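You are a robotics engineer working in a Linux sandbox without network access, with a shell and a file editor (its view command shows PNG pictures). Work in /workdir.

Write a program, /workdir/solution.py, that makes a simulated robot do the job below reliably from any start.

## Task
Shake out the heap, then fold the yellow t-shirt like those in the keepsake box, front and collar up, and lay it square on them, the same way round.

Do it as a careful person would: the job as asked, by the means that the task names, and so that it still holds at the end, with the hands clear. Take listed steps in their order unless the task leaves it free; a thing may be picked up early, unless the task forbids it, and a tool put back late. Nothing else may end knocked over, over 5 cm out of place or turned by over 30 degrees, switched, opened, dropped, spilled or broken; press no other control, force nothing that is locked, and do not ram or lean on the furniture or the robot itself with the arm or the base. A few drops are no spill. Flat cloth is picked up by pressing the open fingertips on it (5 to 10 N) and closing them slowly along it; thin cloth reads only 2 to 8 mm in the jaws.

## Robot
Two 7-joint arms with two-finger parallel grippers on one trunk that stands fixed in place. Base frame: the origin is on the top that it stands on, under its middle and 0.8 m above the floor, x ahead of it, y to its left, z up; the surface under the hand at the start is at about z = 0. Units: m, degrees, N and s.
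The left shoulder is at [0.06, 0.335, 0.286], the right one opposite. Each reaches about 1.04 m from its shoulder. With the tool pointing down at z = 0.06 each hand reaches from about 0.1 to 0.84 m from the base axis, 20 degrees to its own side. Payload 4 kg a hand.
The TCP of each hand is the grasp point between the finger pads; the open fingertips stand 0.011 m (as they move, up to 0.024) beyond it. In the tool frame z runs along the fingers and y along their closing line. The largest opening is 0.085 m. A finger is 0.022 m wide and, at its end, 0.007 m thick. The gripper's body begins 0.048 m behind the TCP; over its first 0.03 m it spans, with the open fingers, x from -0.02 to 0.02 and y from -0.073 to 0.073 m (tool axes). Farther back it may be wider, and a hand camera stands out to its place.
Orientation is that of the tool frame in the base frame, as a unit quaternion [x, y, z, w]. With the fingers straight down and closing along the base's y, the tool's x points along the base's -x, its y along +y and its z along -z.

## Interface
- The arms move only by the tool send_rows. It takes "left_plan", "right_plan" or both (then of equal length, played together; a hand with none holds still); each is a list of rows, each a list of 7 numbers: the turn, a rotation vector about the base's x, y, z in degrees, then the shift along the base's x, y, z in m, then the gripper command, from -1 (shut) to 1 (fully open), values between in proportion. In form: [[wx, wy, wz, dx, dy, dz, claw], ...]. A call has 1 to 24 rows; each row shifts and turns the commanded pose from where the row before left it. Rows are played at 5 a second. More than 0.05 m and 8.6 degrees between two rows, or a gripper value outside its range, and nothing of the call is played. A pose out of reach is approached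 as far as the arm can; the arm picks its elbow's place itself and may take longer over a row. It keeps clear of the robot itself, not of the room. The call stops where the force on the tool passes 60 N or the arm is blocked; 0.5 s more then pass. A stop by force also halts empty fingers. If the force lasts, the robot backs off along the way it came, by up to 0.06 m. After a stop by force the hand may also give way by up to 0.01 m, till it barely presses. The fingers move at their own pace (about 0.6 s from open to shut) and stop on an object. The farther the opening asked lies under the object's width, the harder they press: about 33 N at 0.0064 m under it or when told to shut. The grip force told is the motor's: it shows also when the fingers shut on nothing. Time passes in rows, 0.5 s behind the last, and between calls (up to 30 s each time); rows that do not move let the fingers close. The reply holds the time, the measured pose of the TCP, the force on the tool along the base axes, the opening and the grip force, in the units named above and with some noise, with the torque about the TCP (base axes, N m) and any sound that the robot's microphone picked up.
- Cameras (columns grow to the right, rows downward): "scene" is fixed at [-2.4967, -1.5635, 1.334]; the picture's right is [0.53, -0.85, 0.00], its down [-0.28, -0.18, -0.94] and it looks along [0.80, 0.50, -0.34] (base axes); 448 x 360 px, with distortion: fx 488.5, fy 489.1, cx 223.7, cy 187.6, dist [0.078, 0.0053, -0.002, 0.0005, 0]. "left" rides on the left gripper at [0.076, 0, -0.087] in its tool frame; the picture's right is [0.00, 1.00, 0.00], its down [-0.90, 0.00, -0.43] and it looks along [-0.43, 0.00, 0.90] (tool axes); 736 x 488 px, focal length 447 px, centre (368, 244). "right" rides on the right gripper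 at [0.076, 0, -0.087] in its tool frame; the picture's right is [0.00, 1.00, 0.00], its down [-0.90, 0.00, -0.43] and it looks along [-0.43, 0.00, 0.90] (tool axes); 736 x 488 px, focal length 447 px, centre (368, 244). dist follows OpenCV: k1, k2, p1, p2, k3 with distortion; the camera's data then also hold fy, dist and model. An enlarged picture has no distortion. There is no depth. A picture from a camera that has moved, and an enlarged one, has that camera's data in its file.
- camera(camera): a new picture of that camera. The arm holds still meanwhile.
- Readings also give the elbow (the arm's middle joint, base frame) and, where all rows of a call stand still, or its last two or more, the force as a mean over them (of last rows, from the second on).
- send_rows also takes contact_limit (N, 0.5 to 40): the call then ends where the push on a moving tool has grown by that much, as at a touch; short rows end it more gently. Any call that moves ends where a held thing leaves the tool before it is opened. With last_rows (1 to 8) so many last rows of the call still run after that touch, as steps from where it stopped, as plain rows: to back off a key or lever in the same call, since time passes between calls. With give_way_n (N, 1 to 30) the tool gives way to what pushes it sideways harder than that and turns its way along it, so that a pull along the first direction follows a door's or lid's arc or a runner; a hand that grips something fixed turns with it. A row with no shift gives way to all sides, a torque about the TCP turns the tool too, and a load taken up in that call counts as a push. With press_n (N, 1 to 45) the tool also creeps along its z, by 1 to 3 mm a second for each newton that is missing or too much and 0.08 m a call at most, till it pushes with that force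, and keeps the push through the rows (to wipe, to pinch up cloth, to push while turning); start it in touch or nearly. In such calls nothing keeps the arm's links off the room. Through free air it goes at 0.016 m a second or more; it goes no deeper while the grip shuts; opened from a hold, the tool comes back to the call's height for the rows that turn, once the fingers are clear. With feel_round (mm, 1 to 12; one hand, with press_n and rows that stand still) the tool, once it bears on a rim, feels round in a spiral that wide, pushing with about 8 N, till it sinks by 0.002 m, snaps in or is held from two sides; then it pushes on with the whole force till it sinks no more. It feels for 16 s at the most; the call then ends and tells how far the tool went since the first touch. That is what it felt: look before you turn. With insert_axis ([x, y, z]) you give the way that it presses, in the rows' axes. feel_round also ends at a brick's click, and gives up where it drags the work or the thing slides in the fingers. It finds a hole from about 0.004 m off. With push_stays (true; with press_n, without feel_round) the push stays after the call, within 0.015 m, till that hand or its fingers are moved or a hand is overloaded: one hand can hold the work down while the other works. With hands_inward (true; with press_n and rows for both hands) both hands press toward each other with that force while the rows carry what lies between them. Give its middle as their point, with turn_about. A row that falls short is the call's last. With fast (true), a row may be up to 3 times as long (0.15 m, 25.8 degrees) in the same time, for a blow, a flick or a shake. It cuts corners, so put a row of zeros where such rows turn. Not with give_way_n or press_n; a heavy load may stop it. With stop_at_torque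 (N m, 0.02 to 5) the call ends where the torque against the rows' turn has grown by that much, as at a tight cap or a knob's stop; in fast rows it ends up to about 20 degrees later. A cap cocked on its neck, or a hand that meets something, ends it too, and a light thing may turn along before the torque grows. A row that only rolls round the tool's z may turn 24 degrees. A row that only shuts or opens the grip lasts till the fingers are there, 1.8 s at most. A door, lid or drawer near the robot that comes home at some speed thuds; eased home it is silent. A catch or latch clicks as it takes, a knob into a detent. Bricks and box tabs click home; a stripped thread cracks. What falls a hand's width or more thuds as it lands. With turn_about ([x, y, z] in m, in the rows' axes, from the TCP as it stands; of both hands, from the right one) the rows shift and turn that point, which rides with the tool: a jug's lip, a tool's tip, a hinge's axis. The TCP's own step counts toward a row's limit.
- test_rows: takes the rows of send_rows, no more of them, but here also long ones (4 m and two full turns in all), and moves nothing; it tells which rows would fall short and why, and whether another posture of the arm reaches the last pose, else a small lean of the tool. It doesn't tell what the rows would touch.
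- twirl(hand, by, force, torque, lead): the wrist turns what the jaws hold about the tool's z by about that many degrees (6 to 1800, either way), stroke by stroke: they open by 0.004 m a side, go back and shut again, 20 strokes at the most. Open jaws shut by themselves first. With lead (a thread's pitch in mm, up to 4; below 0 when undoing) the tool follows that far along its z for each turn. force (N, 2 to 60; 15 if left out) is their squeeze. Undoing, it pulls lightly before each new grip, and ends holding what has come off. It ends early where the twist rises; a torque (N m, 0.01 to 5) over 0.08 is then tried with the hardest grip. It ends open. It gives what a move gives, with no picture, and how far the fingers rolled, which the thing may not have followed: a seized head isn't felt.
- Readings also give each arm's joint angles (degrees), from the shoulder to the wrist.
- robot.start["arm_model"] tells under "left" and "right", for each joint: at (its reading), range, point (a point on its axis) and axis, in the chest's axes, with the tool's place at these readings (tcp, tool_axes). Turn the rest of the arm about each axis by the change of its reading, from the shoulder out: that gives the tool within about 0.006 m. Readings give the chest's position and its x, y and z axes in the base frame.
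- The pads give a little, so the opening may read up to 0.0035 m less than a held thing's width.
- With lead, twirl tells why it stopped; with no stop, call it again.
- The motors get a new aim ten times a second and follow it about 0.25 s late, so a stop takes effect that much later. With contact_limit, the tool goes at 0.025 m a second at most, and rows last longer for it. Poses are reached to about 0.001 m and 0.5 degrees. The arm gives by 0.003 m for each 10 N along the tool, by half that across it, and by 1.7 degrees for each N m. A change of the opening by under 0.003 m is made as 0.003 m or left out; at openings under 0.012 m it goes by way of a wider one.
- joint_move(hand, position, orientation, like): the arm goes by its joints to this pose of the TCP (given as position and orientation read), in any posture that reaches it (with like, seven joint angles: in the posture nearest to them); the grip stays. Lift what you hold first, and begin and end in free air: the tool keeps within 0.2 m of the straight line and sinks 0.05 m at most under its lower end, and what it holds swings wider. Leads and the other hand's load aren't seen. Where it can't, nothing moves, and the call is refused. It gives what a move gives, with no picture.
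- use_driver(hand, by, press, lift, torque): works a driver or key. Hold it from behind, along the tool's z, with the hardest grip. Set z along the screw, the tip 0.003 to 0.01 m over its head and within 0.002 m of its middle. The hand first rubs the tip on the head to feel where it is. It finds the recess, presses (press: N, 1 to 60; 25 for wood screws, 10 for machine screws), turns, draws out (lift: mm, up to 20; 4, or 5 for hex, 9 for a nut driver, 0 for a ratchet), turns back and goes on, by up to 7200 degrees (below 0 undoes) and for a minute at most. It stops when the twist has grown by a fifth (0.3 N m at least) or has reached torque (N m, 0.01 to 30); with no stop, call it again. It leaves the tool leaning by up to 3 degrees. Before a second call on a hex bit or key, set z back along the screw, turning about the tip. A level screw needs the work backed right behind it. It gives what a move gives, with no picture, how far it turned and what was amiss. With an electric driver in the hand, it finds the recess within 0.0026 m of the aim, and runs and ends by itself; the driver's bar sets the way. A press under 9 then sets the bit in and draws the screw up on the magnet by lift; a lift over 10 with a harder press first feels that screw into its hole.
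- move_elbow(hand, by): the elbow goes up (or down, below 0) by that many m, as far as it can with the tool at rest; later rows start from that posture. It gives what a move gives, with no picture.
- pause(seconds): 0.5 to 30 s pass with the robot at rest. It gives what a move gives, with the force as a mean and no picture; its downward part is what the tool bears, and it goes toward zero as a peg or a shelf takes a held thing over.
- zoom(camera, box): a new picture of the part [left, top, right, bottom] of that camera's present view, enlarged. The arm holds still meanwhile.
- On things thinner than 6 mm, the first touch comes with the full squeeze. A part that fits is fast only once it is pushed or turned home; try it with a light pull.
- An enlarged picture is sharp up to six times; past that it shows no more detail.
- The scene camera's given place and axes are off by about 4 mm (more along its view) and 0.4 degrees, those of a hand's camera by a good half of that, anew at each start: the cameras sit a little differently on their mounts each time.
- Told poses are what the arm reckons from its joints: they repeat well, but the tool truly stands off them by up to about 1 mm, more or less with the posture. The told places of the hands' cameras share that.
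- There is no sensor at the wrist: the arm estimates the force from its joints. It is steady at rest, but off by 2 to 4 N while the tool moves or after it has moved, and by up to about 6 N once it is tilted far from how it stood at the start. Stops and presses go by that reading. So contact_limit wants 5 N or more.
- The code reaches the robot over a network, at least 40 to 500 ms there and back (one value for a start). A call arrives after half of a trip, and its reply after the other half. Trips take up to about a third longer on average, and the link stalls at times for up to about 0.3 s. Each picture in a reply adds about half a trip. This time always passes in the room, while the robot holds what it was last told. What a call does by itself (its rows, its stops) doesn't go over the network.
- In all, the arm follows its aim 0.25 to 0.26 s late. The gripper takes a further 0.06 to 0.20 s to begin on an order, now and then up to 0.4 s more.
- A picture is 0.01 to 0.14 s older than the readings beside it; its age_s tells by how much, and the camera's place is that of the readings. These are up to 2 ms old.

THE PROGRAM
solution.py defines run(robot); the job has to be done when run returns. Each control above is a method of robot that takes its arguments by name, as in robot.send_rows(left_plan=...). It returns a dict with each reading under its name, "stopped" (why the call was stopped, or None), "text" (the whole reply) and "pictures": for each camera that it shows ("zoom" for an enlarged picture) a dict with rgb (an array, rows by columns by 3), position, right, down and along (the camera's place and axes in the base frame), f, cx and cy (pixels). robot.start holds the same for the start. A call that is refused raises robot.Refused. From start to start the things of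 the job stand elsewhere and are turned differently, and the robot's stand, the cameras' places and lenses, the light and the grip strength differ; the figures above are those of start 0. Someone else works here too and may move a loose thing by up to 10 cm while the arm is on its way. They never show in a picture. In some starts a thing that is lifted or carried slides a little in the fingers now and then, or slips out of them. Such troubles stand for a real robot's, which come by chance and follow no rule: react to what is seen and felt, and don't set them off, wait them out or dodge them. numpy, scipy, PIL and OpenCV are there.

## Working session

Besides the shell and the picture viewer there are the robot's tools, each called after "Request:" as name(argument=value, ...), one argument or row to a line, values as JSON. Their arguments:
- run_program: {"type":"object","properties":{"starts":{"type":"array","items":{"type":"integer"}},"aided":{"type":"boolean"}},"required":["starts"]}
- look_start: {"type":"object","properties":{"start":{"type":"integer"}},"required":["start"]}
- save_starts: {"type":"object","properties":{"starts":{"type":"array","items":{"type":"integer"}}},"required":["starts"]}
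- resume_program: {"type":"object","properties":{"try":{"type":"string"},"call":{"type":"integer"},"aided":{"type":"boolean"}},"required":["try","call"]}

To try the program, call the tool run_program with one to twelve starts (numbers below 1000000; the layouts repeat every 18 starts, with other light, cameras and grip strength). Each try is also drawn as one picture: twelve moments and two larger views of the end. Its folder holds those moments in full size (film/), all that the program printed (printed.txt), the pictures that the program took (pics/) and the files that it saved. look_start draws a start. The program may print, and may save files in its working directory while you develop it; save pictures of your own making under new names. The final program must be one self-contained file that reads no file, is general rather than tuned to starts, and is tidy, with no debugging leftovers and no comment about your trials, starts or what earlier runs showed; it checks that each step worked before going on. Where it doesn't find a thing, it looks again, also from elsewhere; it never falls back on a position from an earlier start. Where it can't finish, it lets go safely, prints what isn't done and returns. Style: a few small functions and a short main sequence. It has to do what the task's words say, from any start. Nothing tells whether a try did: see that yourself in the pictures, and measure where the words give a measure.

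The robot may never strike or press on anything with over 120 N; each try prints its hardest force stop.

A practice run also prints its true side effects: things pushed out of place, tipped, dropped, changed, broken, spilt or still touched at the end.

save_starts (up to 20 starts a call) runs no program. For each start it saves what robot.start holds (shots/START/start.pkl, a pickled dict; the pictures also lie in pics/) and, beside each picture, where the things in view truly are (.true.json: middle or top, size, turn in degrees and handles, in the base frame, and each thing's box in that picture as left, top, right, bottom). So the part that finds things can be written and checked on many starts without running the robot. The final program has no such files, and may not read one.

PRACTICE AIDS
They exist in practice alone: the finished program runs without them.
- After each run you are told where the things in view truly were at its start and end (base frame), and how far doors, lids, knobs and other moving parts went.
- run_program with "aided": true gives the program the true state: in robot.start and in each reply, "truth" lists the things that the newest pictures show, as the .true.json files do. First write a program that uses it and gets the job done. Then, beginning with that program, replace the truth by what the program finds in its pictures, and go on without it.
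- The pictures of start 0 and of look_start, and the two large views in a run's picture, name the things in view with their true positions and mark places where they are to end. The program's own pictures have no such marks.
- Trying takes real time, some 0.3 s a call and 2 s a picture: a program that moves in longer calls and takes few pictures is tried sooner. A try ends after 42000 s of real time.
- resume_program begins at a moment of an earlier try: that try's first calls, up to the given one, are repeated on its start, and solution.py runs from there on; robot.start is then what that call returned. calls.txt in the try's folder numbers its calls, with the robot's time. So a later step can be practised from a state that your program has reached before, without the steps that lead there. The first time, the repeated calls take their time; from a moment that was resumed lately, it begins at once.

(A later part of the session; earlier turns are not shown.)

View /workdir/my/a.png

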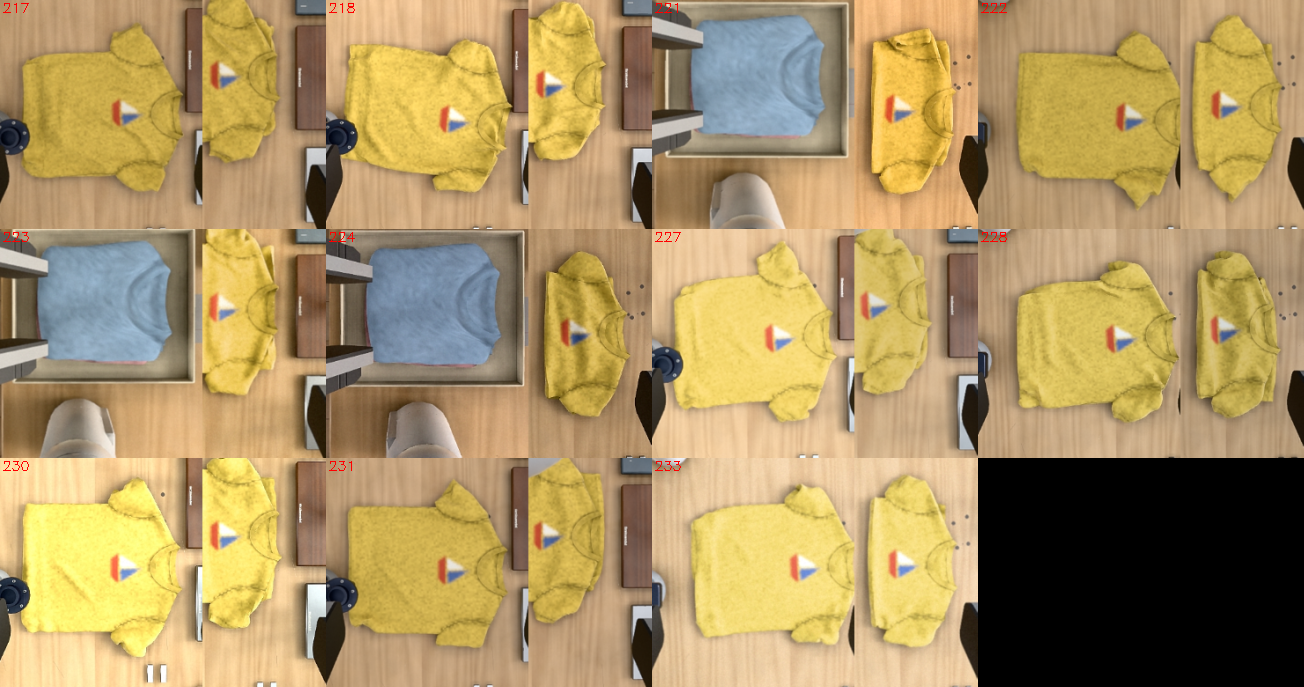

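```bash
cd /workdir && ls && cat mk2.sh && wc -l p1_motion.py p2_vision.py p3_steps.py && cat p1_motion.py
```

```text
chk.py
crease.py
d0.py
d1.py
d2.py
dev.py
diag.py
diag2.py
diag3.py
e1.py
e10.py
e11.py
e12.py
e13.py
e14.py
e15.py
e16.py
e17.py
e18.py
e19.py
e2.py
e20.py
e3.py
e4.py
e5.py
e6.py
e7.py
e8.py
e9.py
edges.py
expo.py
finals.py
gaps.py
huestat.py
kin.py
lays.py
lg.sh
lib.py
lowchk.py
lowv.py
mk.sh
mk2.sh
mont.py
my
off.py
off2.py
p1_motion.py
p2_vision.py
p3_steps.py
pics
pilev.py
post.py
regress.py
runs
scat.py
segchk.py
shots
sidechk.py
solution.py
start0
sumr.sh
tops.py
view.py
#!/bin/bash
cat p1_motion.py p2_vision.py p3_steps.py > solution.py
if [ -n "$1" ]; then cat dev.py "$@" >> solution.py; fi
python3 -c "import ast;ast.parse(open('solution.py').read())"
  199 p1_motion.py
  263 p2_vision.py
  356 p3_steps.py
  818 total
"""Shake out the yellow t-shirt, fold it like those in the keepsake box and lay it on them.

All places are in the work frame: the base frame, turned half round if need be, so that the box is on
the left (+y) and the free table lies ahead (+x). A pose is [x, y, z, heading, lean x, lean y] of the
shut fingertips: the jaws close square to the heading, and the lean tilts the fingers from straight down.
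"""
import cv2
import numpy as np
from scipy.spatial.transform import Rotation

NEAR, FAR = BOTH = (1, -1)      # the arm beside the box and the other one; also the sign of their side
TIP = .0235                     # from the TCP to the shut fingertips
OPEN = .085
HELD = .001                     # the least jaw gap with cloth in it
HOME = {1: [10, 15, 0, 95, 0, 70, -10], -1: [0, -15, -160, 90, 0, 75, 0]}     # joint angles, by the way the robot faces
THIN = .009                     # the widest jaw gap on a single corner of the shirt
PATIENCE = 1300                 # no step is begun later than this many seconds


class Failed(Exception):
    """A step did not work."""


def unit(degrees):
    return np.array([np.cos(np.radians(degrees)), np.sin(np.radians(degrees))])


def bearing(v):
    return np.degrees(np.arctan2(v[1], v[0]))


def wrap(angle, period=360):
    return (angle + period / 2) % period - period / 2


def norm(v):
    return np.linalg.norm(v, axis=-1)


def pose(x, y, z, heading=0., lean=(0., 0.)):
    return np.array([x, y, z, heading, *lean], float)


def attitude(p):
    return Rotation.from_rotvec([p[5], -p[4], 0], degrees=True) * Rotation.from_euler('xz', [180, p[3]], degrees=True)


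def moved(p, up=0., back=0.):
    """The pose raised, and drawn back along the fingers."""
    return np.r_[p[:3] + [0, 0, up] - attitude(p).apply([0, 0, back]), p[3:]]


def eye_pose(eye, heading, pitch=0.):
    """The pose that has the hand's camera at eye, looking down and by pitch toward the heading."""
    p = pose(0, 0, 0, heading, unit(heading) * (25.5 + pitch))
    p[:3] = np.array(eye) - attitude(p).apply([.076, 0, -.087 - TIP])
    return p


# ---------------------------------------------------------------- the arms

class Arms:
    """Both arms and their cameras, in the work frame."""

    def __init__(self, robot):
        self.robot, self.state = robot, dict(robot.start)
        self.face(1)
        self.gap = {k: OPEN for k in BOTH}

    def face(self, ahead):
        self.ahead = ahead
        self.flip = np.array([ahead, ahead, 1.])
        self.name = {k: 'left' if k * ahead > 0 else 'right' for k in BOTH}
        self.shoulder = {k: np.array([.06 * ahead, .33 * k, .286]) for k in BOTH}

    def read(self, k, what):
        return self.state[f'{self.name[k]}_{what}']

    def holds(self, k):
        return self.gap[k] == 0 and self.read(k, 'finger_gap') > HELD

    def pose(self, k):
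        """The present pose, with the heading counted the way the wrist is wound."""
        turn = Rotation.from_matrix(np.diag(self.flip)) * Rotation.from_quat(self.read(k, 'orientation'))
        z = turn.apply([0, 0, 1])
        lean = unit(bearing(z)) * np.degrees(np.arctan2(norm(z[:2]), -z[2]))
        x = (Rotation.from_rotvec([-lean[1], lean[0], 0], degrees=True) * turn).apply([1, 0, 0])
        tip = self.flip * self.read(k, 'position') + TIP * z
        wound = bearing(tip - .33 * z - self.shoulder[k]) - self.read(k, 'joint angles')[6] * k * self.ahead
        return pose(*tip, wound + wrap(bearing(x) - wound), lean)

    def roomy(self, k, p, level_jaws=True):
        """The pose, leaned just enough to keep the wrist away from its own shoulder."""
        p, out = p.copy(), unit(bearing(p[:3] - self.shoulder[k]))
        if level_jaws:
            out = unit(p[3]) * np.sign(unit(p[3]) @ out)
        for _ in range(50):
            if norm(moved(p, back=.33)[:3] - self.shoulder[k]) < .27:
                p[4:] -= out
        return p

    def rows(self, plans, **options):
        """Play rows of [turn, shift, jaw gap]; return why they were stopped, if they were."""
        for i in range(0, len(next(iter(plans.values()))), 24):
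            args = {self.name[k] + '_plan': [[*(self.flip * r[:3]).tolist(), *(self.flip * r[3:6]).tolist(), float(2 * r[6] / OPEN - 1)]
                                             for r in plan[i:i + 24]] for k, plan in plans.items()}
            self.state.update(self.robot.send_rows(**args, **options))
            if self.state['stopped']:
                return self.state['stopped']

    def path(self, *ways, step=.045, sure=True, **options):
        """Move through the given {arm: pose}; if sure, fail unless the last is reached with all that was held."""
        now = {k: self.pose(k) for k in ways[0]}
        plans, held = {k: [] for k in now}, [k for k in BOTH if self.holds(k)]
        for goal in ways:
            change = [(norm((moved(goal[k], back=TIP) - moved(now[k], back=TIP))[:3]), goal[k] - now[k]) for k in now]
            n = int(np.ceil(max(max(far / step, (abs(d[3]) + norm(d[4:])) / 7.5, 1) for far, d in change)))
            for k in now:
                line = [moved(p, back=TIP) for p in np.linspace(now[k], goal[k], n + 1)]
                plans[k] += [np.r_[(attitude(q) * attitude(p).inv()).as_rotvec(degrees=True), (q - p)[:3], self.gap[k]]
                             for p, q in zip(line, line[1:])]
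            now = goal
        stopped = self.rows(plans, **options)
        for k in now:
            if self.read(k, 'elbow')[2] < .22:
                self.state.update(self.robot.move_elbow(hand=self.name[k], by=.15))
        if sure and not all(self.holds(k) for k in held):
            raise Failed('the shirt slipped out of a hand')
        if sure and max(norm((self.pose(k) - now[k])[:3]) for k in now) > .015:
            raise Failed(f'a move fell short ({stopped or "out of reach"})')

    def shake(self, hands, height, times=2):
        beat = np.zeros((4, 7))
        beat[0, 5], beat[2, 5] = height, -height
        self.rows({k: np.tile(beat, (times, 1)) for k in hands}, fast=True)
        if not all(self.holds(k) for k in hands):
            raise Failed('the shirt was shaken out of a hand')

    def jaws(self, hands, gap, n=5, on_top=False):
        """Bring the jaws to gap over n rows; on_top keeps the fingertips at their level meanwhile."""
        plans = {}
        for k in hands:
            gaps = np.r_[np.linspace(self.gap[k], gap, n + 1), gap]
            rise = np.diff([tip_drop(self.pose(k), g) * on_top for g in gaps])
            rock = [1.2 * (-1) ** i * (i < n // 2 * 2) for i in range(n + 1)]       # rows that move keep their pace
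            plans[k] = [np.array([0, 0, w, 0, 0, dz, g]) for w, dz, g in zip(rock, rise, gaps[1:])]
            self.gap[k] = gap
        self.rows(plans)

    def look(self, k):
        picture = dict(self.robot.camera(camera=self.name[k])['pictures'][self.name[k]])
        for key in ('position', 'right', 'down', 'along'):
            picture[key] = self.flip * picture[key]
        return picture

    def posture(self, k, angles):
        """Go to these joint angles."""
        model = self.robot.start['arm_model'][self.name[k]]
        turn, shift = Rotation.identity(), np.array(self.robot.start['chest position'])
        for point, axis, by in zip(model['point'], model['axis'], np.subtract(angles, model['at'])):
            joint = Rotation.from_rotvec(np.array(axis) / norm(axis) * by, degrees=True)
            shift, turn = shift + turn.apply(point - joint.apply(point)), turn * joint
        tool = turn * Rotation.from_matrix(np.transpose(model['tool_axes']))
        self.state.update(self.robot.joint_move(hand=self.name[k], position=(turn.apply(model['tcp']) + shift).tolist(),
                                                orientation=tool.as_quat().tolist(), like=[float(a) for a in angles]))


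def tip_drop(p, gap):
    """How far the lowest edge of the fingers lies below the pose's point at this jaw gap."""
    z = .024 - .013 * (gap / OPEN) ** 2.2 - TIP
    return -attitude(p).apply([[x, y, z] for x in (-.011, .011) for y in (-gap / 2 - .004, gap / 2 + .004)])[:, 2].min()


def hover(arms, spots, gap):
    """Bring the hands over these poses, the jaws at gap."""
    arms.gap.update({k: gap for k in spots})
    arms.path({k: np.r_[p[:2] + .3 * (arms.pose(k) - p)[:2], p[2] + .14, p[3:]] for k, p in spots.items()},
              {k: moved(p, .04) for k, p in spots.items()})


def pinch(arms, spots, least=0.):
    """Press the open fingertips on the cloth at these poses and shut them along it, until each has enough of it."""
    gap = max(arms.gap[k] for k in spots)
    for sink, share in ((.001, 1), (.0022, .8), (.003, 0)):
        arms.path(*[{k: moved(p, tip_drop(p, gap) + up) for k, p in spots.items()} for up in (.008, -sink)])
        arms.jaws(spots, 0, 10 if least else 6, on_top=True)
        spots = {k: p for k, p in spots.items() if arms.read(k, 'finger_gap') < max(HELD, share * least)}
        if not spots:
            return
        arms.jaws(spots, gap, 4, on_top=True)
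    raise Failed('the fingers did not get hold of the cloth')


def release(arms, hands, gap=.028):
    """Open a little and draw the fingers off the cloth."""
    here = {k: arms.pose(k) for k in hands}
    arms.gap.update({k: gap for k in hands})
    steps = ((0, .001), (0, .002), (0, .003), (.002, .014), (.005, .035), (.04, .08))
    arms.path(*[{k: moved(p, up, back) for k, p in here.items()} for up, back in steps], step=.03, sure=False)
```

```bash
cd /workdir && cat p2_vision.py
```

```text
# ---------------------------------------------------------------- seeing

class Frame:
    """A garment's place: u runs from the origin toward the collar, v to the left of that."""

    def __init__(self, origin, turn, width=0., length=0., top=0.):
        self.origin, self.turn = np.array(origin, float), turn
        self.width, self.length, self.top = width, length, top

    def at(self, u, v):
        return self.origin + unit(self.turn) * u + unit(self.turn + 90) * v

    def local(self, points):
        return (points - self.origin) @ unit(self.turn), (points - self.origin) @ unit(self.turn + 90)


def colours(picture):
    """Hue, saturation and brightness."""
    smooth = cv2.GaussianBlur(picture['rgb'].astype(np.float32) / 255, (0, 0), 1.2)
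    return cv2.split(cv2.cvtColor(smooth, cv2.COLOR_RGB2HSV))


def table_colour(picture):
    """The hue and saturation of the wooden top where it is well lit but does not glare."""
    hue, saturation, value = colours(picture)
    wood = (hue > 15) & (hue < 45) & (saturation > .22) & (saturation < .55) & (value > .3) & (value < .97)
    if not wood.any():
        return 32., .4
    wood &= value >= np.median(value[wood])
    return np.percentile(hue[wood], 40), np.median(saturation[wood])


def yellow(picture):
    """What is deeper and yellower than the table; pale or glaring parts go to the side that they join smoothly."""
    hue, saturation, value = colours(picture)
    wood_hue, wood_saturation = table_colour(picture)
    likely = (hue > wood_hue + 2.2 + 6.5 * saturation) & (hue < 62) & (saturation > .35) & (value > .24)
    likely &= np.where(value > .975, hue * saturation > 1.4 * wood_hue * wood_saturation, hue < wood_hue + 18)
    sure = likely & (saturation > min(.56, .78 * np.median(np.r_[0, saturation[likely]])))
    sure = cv2.morphologyEx(sure.astype(np.uint8), cv2.MORPH_OPEN, np.ones((3, 3), np.uint8)) > 0
    glare = (hue > wood_hue + 1.5) & (hue < 62) & (saturation > .12) & (value > .85)
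    sides = np.where(sure, 2, 1 - cv2.dilate((likely | glare).astype(np.uint8), np.ones((5, 5)))).astype(np.int32)
    return sure | (cv2.watershed(cv2.GaussianBlur(picture['rgb'], (0, 0), .8), sides) == 2)


def patches(mask, least=400):
    """The connected parts of a mask with their holes filled, the largest first."""
    mask = cv2.morphologyEx(mask.astype(np.uint8), cv2.MORPH_OPEN, np.ones((3, 3), np.uint8))
    outlines = sorted(cv2.findContours(mask, cv2.RETR_EXTERNAL, cv2.CHAIN_APPROX_SIMPLE)[0], key=cv2.contourArea, reverse=True)
    return [cv2.drawContours(np.zeros_like(mask), [c], 0, 1, -1) > 0 for c in outlines if cv2.contourArea(c) > least]


def rays(picture, mask):
    row, column = np.nonzero(mask)
    return (picture['along'] + np.outer((column - picture['cx']) / picture['f'], picture['right'])
            + np.outer((row - picture['cy']) / picture['f'], picture['down']))


def on_level(picture, mask, z):
    """Where the mask's pixels lie if they are at height z."""
    d = rays(picture, mask)
    return picture['position'][:2] + d[:, :2] * (z - picture['position'][2]) / d[:, 2:]


def pixel_area(picture, z):
    return ((picture['position'][2] - z) / picture['f']) ** 2


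def crossing(eyes, directions):
    """The point nearest to all these lines of sight."""
    across = [np.eye(3) - np.outer(d, d) / (d @ d) for d in directions]
    return np.linalg.solve(sum(across), sum(a @ eye for a, eye in zip(across, eyes)))


class Cloth:
    """The yellow shirt as seen from above: the points that it covers, and those of the print on its front."""

    def __init__(self, picture, z):
        hue, saturation, value = colours(picture)
        mask = yellow(picture)
        whole = next((patch for patch in patches(mask) if mask[patch].mean() > .6), np.zeros_like(mask))
        coloured = ((abs(hue - 42) > 22) | (saturation < .2)) & (value > .25)
        self.points, self.mark = on_level(picture, whole, z), on_level(picture, whole & coloured, z)
        self.cell = pixel_area(picture, z)
        self.area = self.cell * len(self.points)
        self.front_up = self.cell * len(self.mark) > 6e-4


def extent(along, across, at, half=.004):
    """The least and greatest of 'along' among the points where 'across' is near 'at'."""
    cut = along[abs(across - at) < half]
    if not len(cut):
        raise Failed('the shirt does not have the expected shape')
    return np.array([cut.min(), cut.max()])


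def straight(x, y):
    """The angle and height of the long line that most of the points lie on."""
    i, j = np.triu_indices(len(x), len(x) * 2 // 3)
    rise = (y[j] - y[i]) / (x[j] - x[i])
    height = y[i] - rise * x[i]
    best = np.minimum(abs(y - height[:, None] - np.outer(rise, x)), .004).sum(1).argmin()
    return np.degrees(np.arctan(rise[best])), height[best]


def near_edge(cloth, turn):
    """The frame on the middle of the cloth's straight edge that faces away from about this direction."""
    frame = Frame(cloth.points.mean(0), turn)
    for _ in range(2):
        u, v = frame.local(cloth.points)
        low, high = extent(v, u, np.percentile(u, 1) + .04)
        places = np.linspace(low + .02, high - .02, 25)
        angle, edge = straight(places, np.array([extent(u, v, x)[0] for x in places]))
        frame = Frame(frame.at(edge, 0), frame.turn - angle)
    u, v = frame.local(cloth.points)
    sides = extent(v, u, .018)
    return Frame(frame.at(0, sides.mean()), frame.turn, np.ptp(sides), u.max())


def squarest_end(cloth, turns, depth):
    """Of the cloth's ends that face away from these directions, the squarest: its fill, width and direction."""
    def band(turn):
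        u, v = Frame((0, 0), turn).local(cloth.points)
        v = v[u < np.percentile(u, .5) + depth]
        return cloth.cell * len(v) / (np.ptp(v) * depth), np.ptp(v), turn
    return max(map(band, turns))


def find_hem(cloth, pile, depth=.1):
    """The shirt's frame on the middle of its hem, if the hem end lies open toward the robot."""
    fill, width, turn = squarest_end(cloth, range(-40, 41, 2), depth)
    if fill < .85 or not 1.45 < width / pile.width < 1.95:
        return None
    frame = near_edge(cloth, turn)
    u, v = frame.local(cloth.points)
    sides = np.median([extent(v, u, x) for x in np.arange(.03, depth, .01)], axis=0)
    return Frame(frame.at(0, sides.mean()), frame.turn, np.ptp(sides), frame.length)


def lies_flat(cloth, shirt):
    """Whether the body lies at its full length and width, with the collar in line with the hem."""
    if shirt.length < 1.22 * shirt.width:
        return False
    u, v = shirt.local(cloth.points)
    waist, collar = extent(v, u, .42 * shirt.length), extent(v, u, shirt.length - .022)
    return np.ptp(waist) > .93 * shirt.width and abs(collar.mean() - waist.mean()) < .03


def inside(cloth, wish, radius=.03):
    """A point well within the cloth, near the wished one."""
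    nearest = cloth.points[norm(cloth.points - wish).argmin()]
    return cloth.points[norm(cloth.points - nearest) < radius].mean(0)


def sleeve_ends(cloth, pile):
    """The ends of both sleeves of a shirt that was laid by two far corners.

    If the hem lies along the far side, these corners were the sleeves. Else they were a sleeve, which is
    nearer to the print, and a hem corner, which has the bay of the free sleeve's armpit beside it.
    """
    points = cloth.points[::5]
    hull = cv2.convexHull(points.astype(np.float32))[:, 0]
    ends = {k: hull[np.argmax(hull @ [-.5, k])] for k in BOTH}
    aside = (hull - ends[NEAR]) @ unit(bearing(ends[FAR] - ends[NEAR]) + 90)
    free, aside = hull[aside > .09], aside[aside > .09]
    if not len(free):
        raise Failed('the shirt did not open')
    fill, width, _ = squarest_end(cloth, range(164, 197, 2), .09)
    if fill > .92 and width > 1.5 * pile.width:
        return ends

    def like_hem(k):
        if cloth.cell * len(cloth.mark) > 2e-4:
            return norm(np.median(cloth.mark, axis=0) - ends[k])
        return max(norm(points - p).min() for p in np.linspace(ends[k], free[norm(free - ends[k]).argmin()], 12))
    held = FAR if like_hem(FAR) < 1.4 * like_hem(NEAR) else NEAR      # the usual way to pick it up leaves FAR the sleeve
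    return {held: ends[held], -held: free[np.argmax(norm(free - ends[held]) + .5 * aside)]}


def lowest_point(pictures, hook):
    """The lowest end of the shirt that hangs from hook, if it shows in these two views side by side."""
    eyes = [p['position'] for p in pictures]
    forward = np.r_[unit(bearing(eyes[1] - eyes[0]) + 90), 0]
    forward *= np.sign((hook - eyes[0]) @ forward)
    bottoms = []
    for picture, eye in zip(pictures, eyes):
        lobes = [patch for patch in patches(yellow(picture), 1500) if patch[:20].any() and patch[40:].any()]
        if not lobes:
            return None
        d = rays(picture, np.any(lobes, axis=0))
        d *= ((hook - eye) @ forward) / (d @ forward)[:, None]
        bottoms.append(d[d[:, 2] < d[:, 2].min() + .015])
    side = np.sign(sum(2 * np.median(b[:, 0]) - b[:, 0].min() - b[:, 0].max() for b in bottoms))      # of two ends, the fuller
    return crossing(eyes, [b[side * b[:, 0] > (side * b[:, 0]).max() - .04].mean(0) for b in bottoms])


def pile_colour(picture):
    hue, saturation, value = colours(picture)
    return saturation * ((hue > 150) & (hue < 280) & (value > .25))


def find_pile(picture, z=.035):
    """The frame on the middle of the folded shirt in the box: a coloured oblong with the neck's notch at one end."""
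    colour = pile_colour(picture)
    for least in (.32, .26, .2, .15, .1):
        for core in patches(colour > least, 8000):
            patch = max(patches(colour > .6 * np.median(colour[core])), key=lambda p: (p & core).sum())
            points = on_level(picture, patch, z)
            middle, size, angle = cv2.minAreaRect(points.astype(np.float32))
            cut_off = patch[[0, -1]].any() or patch[:, [0, -1]].any()
            if cut_off or not .14 < min(size) <= max(size) < .25 or len(points) * pixel_area(picture, z) < .85 * np.prod(size):
                continue
            ends = [Frame(middle, wrap(angle + t)) for t in (0, 90, 180, 270)]
            notch = [np.dot([extent(*end.local(points), v)[1] for v in (-.04, 0, .04)], [.5, -1, .5]) for end in ends]
            if max(notch) > .003:
                collar = ends[np.argmax(notch)]
                length, width = np.ptp(collar.local(points), axis=1)
                return Frame(middle, collar.turn, width, length, z)


def free_limit(picture):
    """How far ahead the table is free."""
    hue, saturation, _ = colours(picture)
    bare = (abs(hue - table_colour(picture)[0] - 11) < 15) & (saturation > .2)
    x, y = on_level(picture, ~bare, .008).T
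    counts, edges = np.histogram(x[(y > .05) & (y < .3)], np.arange(.3, .6, .005))
    taken = counts * pixel_area(picture, 0) > .4 * .25 * .005
    return edges[np.argmax(taken)] if taken.any() else edges[-1]


def roughness(picture, pile):
    """How sharply the brightness steps along lines across the plain part of the folded shirt, as it does at a crease."""
    size = pixel_area(picture, pile.top) ** .5
    plain = cv2.distanceTransform(yellow(picture).astype(np.uint8), cv2.DIST_L2, 3) * size > .011
    light, steps = np.log(picture['rgb'][..., :2].mean(2) + 5), []
    for turn in range(0, 180, 10):
        along, across = Frame((0, 0), turn).local(np.mgrid[-20:21, -20:21].T * size)
        kernel = across * np.exp(-(across / .0016) ** 2 - (along / .012) ** 2)
        steps.append(abs(cv2.filter2D(light, -1, 2 * kernel / abs(kernel).sum()))[plain])
    u, v = pile.local(on_level(picture, plain, pile.top))
    return np.percentile(np.max(steps, axis=0)[u < .05 * (abs(v) > .068)], 99)


def fault(picture, pile):
    """What is wrong with the folded shirt on the pile, if anything."""
    cloth = Cloth(picture, pile.top + .012)
    if not cloth.front_up:
        return 'its front does not show'
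    size = np.array([pile.length, pile.width]) + .008
    low, high = np.percentile(pile.local(cloth.points), [.1, 99.9], axis=1)
    beyond = np.r_[high - size / 2, -low - size / 2]
    uncovered = sum(p.sum() for p in patches(pile_colour(picture) > .22, 1500)) * pixel_area(picture, pile.top)
    if beyond.max() > .014 or beyond.min() < -.019 or uncovered > .07 * np.prod(size):
        return 'it is not square on the pile'
    if abs(high - low - size).max() > .02 or cloth.area < .86 * np.prod(high - low):
        return 'it is not the shape of the others'
    across = pile.local(cloth.mark)[1]
    if abs(across.min() + across.max() - low[1] - high[1]) / 2 > .015:
        return 'its collar is not in the middle'
    if roughness(picture, pile) > .1:
        return 'it is creased'
```

```bash
cd /workdir && cat p3_steps.py
```

```text
# ---------------------------------------------------------------- getting about and finding things

def beside(arms, k):
    """A high place from where the hand can pass round the outside of its own shoulder."""
    return pose(arms.shoulder[k][0] + .24, .48 * k, .36, 0)


def by_the_box(arms, place):
    return place[1] > .36 and place[0] < arms.shoulder[NEAR][0] + .23


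def leave_box(arms):
    if by_the_box(arms, arms.pose(NEAR)):
        arms.path({NEAR: beside(arms, NEAR)})


def ready(arms):
    """Take up the posture that every step begins from: elbows high, and no joint near its end."""
    leave_box(arms)
    arms.path({k: pose(arms.shoulder[k][0] + .39, .27 * k, .28, 0) for k in BOTH}, sure=False)
    for k in BOTH:
        arms.posture(k, HOME[arms.ahead])


def turn_round(arms):
    """Swing both arms up over their shoulders to the table behind the robot."""
    arms.face(-1)
    for k in BOTH:
        for angles in ([0, 0, 0, 40, 0, 40, 0], [0, 0, -90, 30, 0, 40, 0], [0, 0, -160, 40, 0, 60, 0], HOME[-1]):
            arms.posture(k, angles)


def find_box(arms):
    """Look on both sides of the robot for the folded shirts, and turn so that they lie on the left."""
    arms.path({k: pose(.38, .33 * k, .33, 0) for k in BOTH}, {k: beside(arms, k) for k in BOTH})
    for x, y in ((0, .55), (.1, .62), (-.08, .65), (.16, .52)):
        arms.path({k: eye_pose([x, y * k, .5], 0) for k in BOTH}, sure=False)
        left, right = (find_pile(arms.look(k)) for k in BOTH)
        if left or right:
            break
    arms.path({k: beside(arms, k) for k in BOTH})
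    ready(arms)
    if not (left or right):
        raise Failed('the folded shirts in the box were not found')
    pile = left or Frame(-right.origin, wrap(right.turn + 180), right.width, right.length)
    if abs(pile.turn) > 35:
        raise Failed('the collars in the box point a way that the hands cannot lay')
    if not left:
        turn_round(arms)
    return pile


def over_pile(pile, dx=0., dy=0.):
    return eye_pose([*(pile.origin + [dx - .04, dy + .03]), .45], 0)


def measure_pile(arms, pile):
    """The pile's present place and height, from two views."""
    arms.path({NEAR: beside(arms, NEAR)})
    eyes, seen = [], []
    for offset in ((0, .08), (0, -.04), (.09, 0), (.09, .12), (-.06, .14), (-.06, .02)):
        arms.path({NEAR: over_pile(pile, *offset)}, sure=False)
        picture = arms.look(NEAR)
        found = find_pile(picture)
        if found:
            eyes.append(picture['position'])
            seen.append(found)
        if len(seen) == 2:
            break
    arms.path({NEAR: beside(arms, NEAR)})
    if len(seen) < 2:
        raise Failed('the folded shirts in the box are no longer in view')
    rim = crossing(eyes, [np.r_[s.origin, s.top] - eye for s, eye in zip(seen, eyes)])
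    return Frame(rim[:2], *np.mean([[s.turn, s.width, s.length] for s in seen], axis=0), rim[2] + .012)


def overview(arms, y=.07):
    """Take the hands out of the way and look down on the work area."""
    arms.gap = {k: OPEN for k in BOTH}
    leave_box(arms)
    arms.path({FAR: eye_pose([.26, y, .62], 90), NEAR: pose(arms.shoulder[NEAR][0] + .36, .46, .23, 0)})
    picture = arms.look(FAR)
    ready(arms)
    return picture


def find_shirt(arms, pile):
    """The yellow shirt, wherever it lies: in the work area, on the box, or out on the far side."""
    least = .4 * pile.width * pile.length
    cloth = Cloth(overview(arms), .006)
    if cloth.area < least or cloth.points[:, 1].max() > .4:
        arms.path({NEAR: beside(arms, NEAR)}, {NEAR: over_pile(pile, .03, -.03)})
        cloth = max(cloth, Cloth(arms.look(NEAR), .05), key=lambda c: c.area)
        ready(arms)
    if cloth.area < least:
        cloth = Cloth(overview(arms, -.12), .006)
    if cloth.area < least:
        raise Failed('the yellow shirt was not found')
    return cloth


def carry(arms, hands, way, step=.03, **options):
    """Take both hands through the places of the way; hands(*place) gives their poses."""
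    arms.path(*[hands(*place) for place in way], step=step, **options)


def put_down(arms):
    """Bring both hands back to the work area, and trail out on the table whatever is still held."""
    keeper = next((k for k in BOTH if arms.holds(k)), None)
    release(arms, [k for k in BOTH if k != keeper], .05)
    for k in sorted(BOTH, key=lambda k: (k == keeper, k)):
        here = arms.pose(k)
        way = [moved(here, max(0, (.39 if k == keeper else .3) - here[2]))]
        if by_the_box(arms, here):
            way.append(np.r_[arms.shoulder[NEAR][0] + .25, .45, .39, here[3:]])
        way.append(pose(.28, .07 - .12 * k, .39, 0) if k == keeper else pose(.34, .42 * k, .3, 0))
        arms.path(*[{k: arms.roomy(k, p, False)} for p in way], sure=False)
    if keeper:
        arms.path({keeper: arms.roomy(keeper, pose(.26, .07 + .12 * keeper, .04, 0), False)}, sure=False)
        release(arms, [keeper], .05)


# ---------------------------------------------------------------- shaking out

def hook(arms, k, z):
    """Where one hand holds up the shirt for the other."""
    return arms.roomy(k, pose(.305, .03 - .02 * k, z, -75 * k, unit(-75 * k) * 60), False)


def side_view(k, x, y=.197):
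    return pose(x, .03 + y * k, .25, -90 * k, (0, -90 * k))


def abreast(arms, span, heading, inward, y):
    """The poses of both hands holding the shirt stretched between them."""
    def hands(x, z, back=0., slack=0.):
        return {k: arms.roomy(k, pose(x, y + k * (span - slack) / 2, z, -heading * k, (-back, -inward * k)), False) for k in BOTH}
    return hands


def lay(arms, hands, start, drop, way, back=0., slack=0.):
    """Lower the hanging shirt at start while drawing it away from the robot (way 1) or toward it (-1), and let go."""
    end = start + way * (drop - .02)
    carry(arms, hands, [(start, drop + .012), (end - way * .55 * drop, .6 * drop - .018),
                        (end - way * .03, .042, back, slack), (end, .017, back, slack)], .035)
    release(arms, BOTH)


def handhold(cloth, pile, limit):
    """Where to pick the shirt up: by the wearer's right shoulder, if that can be told, it comes to lie front up."""
    wish = cloth.points.mean(0) + [.05, 0]
    if cloth.front_up:
        wish = cloth.mark.mean(0) + [.07, .07]
    elif cloth.area > 2.8 * pile.width * pile.length:
        wish += [.05, -.13]
    return inside(cloth, np.minimum(wish, [limit - .1, 1]))


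def lift(arms, spot):
    """Pick the shirt up at this spot with the near hand."""
    above = arms.roomy(NEAR, pose(*spot, .06, bearing(spot - arms.shoulder[NEAR][:2])))
    if by_the_box(arms, spot):
        arms.path({NEAR: beside(arms, NEAR)})
    arms.path({FAR: side_view(FAR, .45, max(.197, .25 - spot[1]))})
    hover(arms, {NEAR: above}, .05)
    arms.path({NEAR: moved(above, tip_drop(above, .05) - .062)}, contact_limit=8, sure=False)
    pinch(arms, {NEAR: moved(arms.pose(NEAR), -tip_drop(above, .05))})
    way = [above + [.04, 0, .1, 0, 0, 0]]
    if by_the_box(arms, spot):
        way = [moved(above, .32), beside(arms, NEAR) + [.01, -.02, .11, 0, 35, 15]]
    arms.path(*[{NEAR: p} for p in way + [hook(arms, NEAR, .53)]])


def take_lowest(arms, k):
    """Shake the hanging shirt and take its lowest end with the free hand k; return how far apart the hands then are."""
    for height in (.53, .44, .61, .53):
        arms.gap[k] = OPEN
        arms.path({k: side_view(k, .45), -k: hook(arms, -k, height)})
        arms.shake([-k], .09)
        pictures = []
        for x in (.45, .32):
            arms.path({k: side_view(k, x)})
            pictures.append(arms.look(k))
        end = lowest_point(pictures, arms.pose(-k)[:3])
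        if end is None or norm((end - arms.pose(-k)[:3])[:2]) > .14 or not .12 < height - end[2] < .48:
            continue
        holder = moved(arms.pose(-k), .22 - end[2])
        grasp = arms.roomy(k, pose(end[0], end[1] - .02 * k, .228, -90 * k, (0, -90 * k)), False)
        arms.path({k: moved(grasp, back=.12), -k: holder}, {k: grasp, -k: holder})
        arms.jaws([k], 0, 4)
        if arms.holds(k):
            return norm((arms.pose(NEAR) - arms.pose(FAR))[:3])
    raise Failed('the lowest end of the shirt was not caught')


def open_by_corners(arms, pile, limit):
    """Pass the shirt from hand to hand by its lowest end till it is held by opposite corners, and lay it out."""
    for passes, k in enumerate((FAR, NEAR) * 3):
        span = take_lowest(arms, k)
        if passes and span > 1.76 * pile.length and max(arms.read(hand, 'finger_gap') for hand in BOTH) < THIN:
            hands = abreast(arms, span - .035, 60, 50, .06)
            start = min(limit - .07, .41)
            arms.path(hands(start - .04, .345))
            return lay(arms, hands, start, .2, -1)
        arms.path(abreast(arms, .6 * span - .03, 60, 50, .03)(.3, .405))
        arms.jaws([-k], OPEN, 2)
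    raise Failed('the shirt stayed tangled')


def open_by_sleeves(arms, cloth, pile, limit):
    """Lift the shirt by both sleeves, shake it and lay it with the hem toward the robot."""
    spots = {}
    for k, end in sleeve_ends(cloth, pile).items():
        inward = bearing(inside(cloth, end, .04) - end)
        spots[k] = arms.roomy(k, pose(*(end + .014 * unit(inward)), 0, wrap(inward + 70 * k, 180) - 70 * k))
    hover(arms, spots, .04)
    pinch(arms, spots)
    hands = abreast(arms, norm((spots[NEAR] - spots[FAR])[:2]) - .027, 90, 35, .06)
    arms.path({k: moved(p, .1) for k, p in spots.items()}, hands(.28, .4, 0, .1))
    arms.shake(BOTH, .08)
    arms.path(hands(.28, .4))
    arms.shake(BOTH, .07, 1)
    lay(arms, hands, min(limit - .33, .17), .25, 1, 20, .07)


def shake_out(arms, cloth, pile, limit):
    lift(arms, handhold(cloth, pile, limit))
    open_by_corners(arms, pile, limit)
    open_by_sleeves(arms, find_shirt(arms, pile), pile, limit)


def lay_by_hem(arms, cloth, shirt, limit):
    """Lift the shirt by both hem corners, shake it and draw it out flat with the collar far."""
    inset = shirt.width / 2 - .036
    u, v = shirt.local(cloth.points)
    spots = {k: arms.roomy(k, pose(*shirt.at(extent(u, v, k * inset)[0] + .017, k * inset), 0, shirt.turn, -10 * unit(shirt.turn)))
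             for k in BOTH}
    hover(arms, spots, .03)
    pinch(arms, spots)
    end = np.clip(limit - .36, .09, .135)

    def hands(x, z, lean):
        return {k: arms.roomy(k, pose(x, .045 + k * (inset + .006), z, 0, (lean, 0))) for k in BOTH}
    carry(arms, hands, [(end + .1, .13, -10), (.38, .42, 30)], .045)
    arms.shake(BOTH, .09)
    carry(arms, hands, [(end + .37, .365, 15)], .03)
    carry(arms, hands, [(end + .33, .32, 10), (end + .19, .19, 0), (end + .05, .052, -10), (end + .02, .016, -13), (end, .008, -15)])
    release(arms, BOTH)


# ---------------------------------------------------------------- folding

def fold_in_half(arms, cloth, shirt, pile, limit):
    """Lift the flat shirt at both side seams and lay it down again with its lower half underneath."""
    fold = shirt.length - pile.length + .001
    sides = extent(*shirt.local(cloth.points)[::-1], fold - .03)
    source = Frame(shirt.at(fold, sides.mean()), shirt.turn)
    target = Frame([min(limit - .215, .28), .06 if arms.ahead > 0 else .16], 0)

    def hands(frame, u, z, pull=.005):
        inset = np.ptp(sides) / 2 - .018 + pull
        return {k: arms.roomy(k, pose(*frame.at(u, k * inset), z, frame.turn - 90 * k), False) for k in BOTH}
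    hover(arms, hands(source, 0, 0, 0), .03)
    pinch(arms, hands(source, 0, 0, 0))
    carry(arms, hands, [(source, .02, .027), (source, .07, .1), (source, .12, .215), (target, .17, .215)], .035)
    carry(arms, hands, [(target, .17, .197), (target, .145, .162), (target, .05, .052), (target, .015, .023), (target, 0, .009)], .035)
    release(arms, BOTH)


def take_side_fold(arms, cloth, pile):
    """Pinch up the line of the far side fold through all layers; return the frame on its middle."""
    half = near_edge(cloth, 0)
    if not cloth.front_up or abs(half.length - pile.length - .005) > .02 or half.width < 1.5 * pile.width:
        raise Failed('the shirt did not fold in half neatly')
    line = np.ptp(half.local(cloth.mark)[1]) / 4 + half.local(cloth.mark)[1].min() / 2 + .002 - pile.width / 2
    ends = extent(*half.local(cloth.points), line) + [.021, -.023]
    spots = {k: pose(*half.at(end, line), 0, half.turn, (6 * k - 2) * unit(half.turn)) for k, end in zip(BOTH, ends)}
    hover(arms, spots, .05)
    pinch(arms, spots, .0048)
    return Frame(half.at(ends.mean(), line), half.turn, length=np.ptp(ends)), ends.mean() - half.length / 2


def lay_on_pile(arms, ridge, offset, pile):
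    """Carry the shirt round to the pile and lay it there in an S, which folds both sides under."""
    edge, span, column = pile.width / 2, ridge.length + .004, arms.shoulder[NEAR][:2]

    def hands(at, z, turn, toward, lean, tilt=0.):
        near = pose(*(at - unit(turn) * span / 2), z + tilt, turn, unit(turn) * 8)
        while norm(moved(near, back=.33)[:3] - arms.shoulder[NEAR]) < .275:
            near += [*(.00013 * unit(turn)), 0, 0, *unit(turn)]
        far = pose(*(at + unit(turn) * span / 2 - unit(toward) * .004 * np.sin(np.radians(lean))), z, turn, unit(toward) * lean)
        return {NEAR: near, FAR: far}

    def over(v, z, toward, lean, u=0., tilt=0.):
        far = pile.at(offset + u + span / 2, v) - column
        clear = bearing(far) + np.degrees(np.arcsin(min(.95, .128 / norm(far))))       # the far hand passes the near arm's column
        return pile.at(offset - .001 + u, v), pile.top + z, pile.turn, max(toward, clear * (z < .3)), lean, tilt
    carry(arms, hands, [(ridge.at(0, .012), .027, ridge.turn, 180, 8), (ridge.at(0, .03), .33, ridge.turn, 130, 30),
                        (column + [.27, -.05], .385, 0, 100, 60), (column + [.19, .15], .385, 0, 102, 75),
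                        over(-.01, .335, 112, 75, .1), over(-.065, .31, 122, 75)], .045)
    arms.robot.pause(seconds=2)
    carry(arms, hands, [over(-.047, .279, 120, 76, .006, .008), over(edge + .009, edge + .046, 108, 85, .008, .016)], .012)
    carry(arms, hands, [over(edge - .016, edge + .042, 110, 82, .008, .016), over(.037, .101, 114, 76, .005, .009), over(-.023, .042, 122, 62),
                        over(.035 - edge, .025, 128, 55), over(.024 - edge, .015, 130, 52)], .015, sure=False)
    release(arms, BOTH)
    arms.gap = {k: OPEN for k in BOTH}
    arms.path({FAR: pose(column[0] + .26, .15, .25, 0, (0, 30)), NEAR: over_pile(pile)}, sure=False)


def fold(arms, cloth, shirt, pile, limit):
    """Fold the flat shirt and lay it on the pile; return what is wrong with it there, if anything."""
    fold_in_half(arms, cloth, shirt, pile, limit)
    pile = measure_pile(arms, pile)
    lay_on_pile(arms, *take_side_fold(arms, find_shirt(arms, pile), pile), pile)
    return fault(arms.look(NEAR), pile)


# ---------------------------------------------------------------- the job

def work(arms, pile):
    """Look at the shirt and do what it needs next, till it lies neatly on the pile."""
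    limit = free_limit(overview(arms))
    hem_lays = None
    while arms.state['t'] < PATIENCE:
        try:
            cloth = find_shirt(arms, pile)
            shirt = None if hem_lays is None else find_hem(cloth, pile)
            if shirt and hem_lays and cloth.front_up and lies_flat(cloth, shirt):
                hem_lays = 0
                amiss = fold(arms, cloth, shirt, pile, limit)
                if not amiss or arms.state['t'] > PATIENCE / 2:
                    return amiss
                print('Doing it again, because', amiss)
            elif shirt and hem_lays < (3 if cloth.front_up else 1):
                hem_lays += 1
                lay_by_hem(arms, cloth, shirt, limit)
            else:
                hem_lays = 0
                shake_out(arms, cloth, pile, limit)
        except Failed as why:
            print('Trying again, because', why)
            put_down(arms)
    return 'it would not lie flat and fold neatly'


def run(robot):
    arms = Arms(robot)
    try:
        amiss = work(arms, find_box(arms))
    except (Failed, robot.Refused) as why:
        amiss = why
        put_down(arms)
    print(f'Not done: the yellow t-shirt is not neatly folded on the pile, because {amiss}.' if amiss
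          else 'The yellow t-shirt lies folded on the pile.')
```

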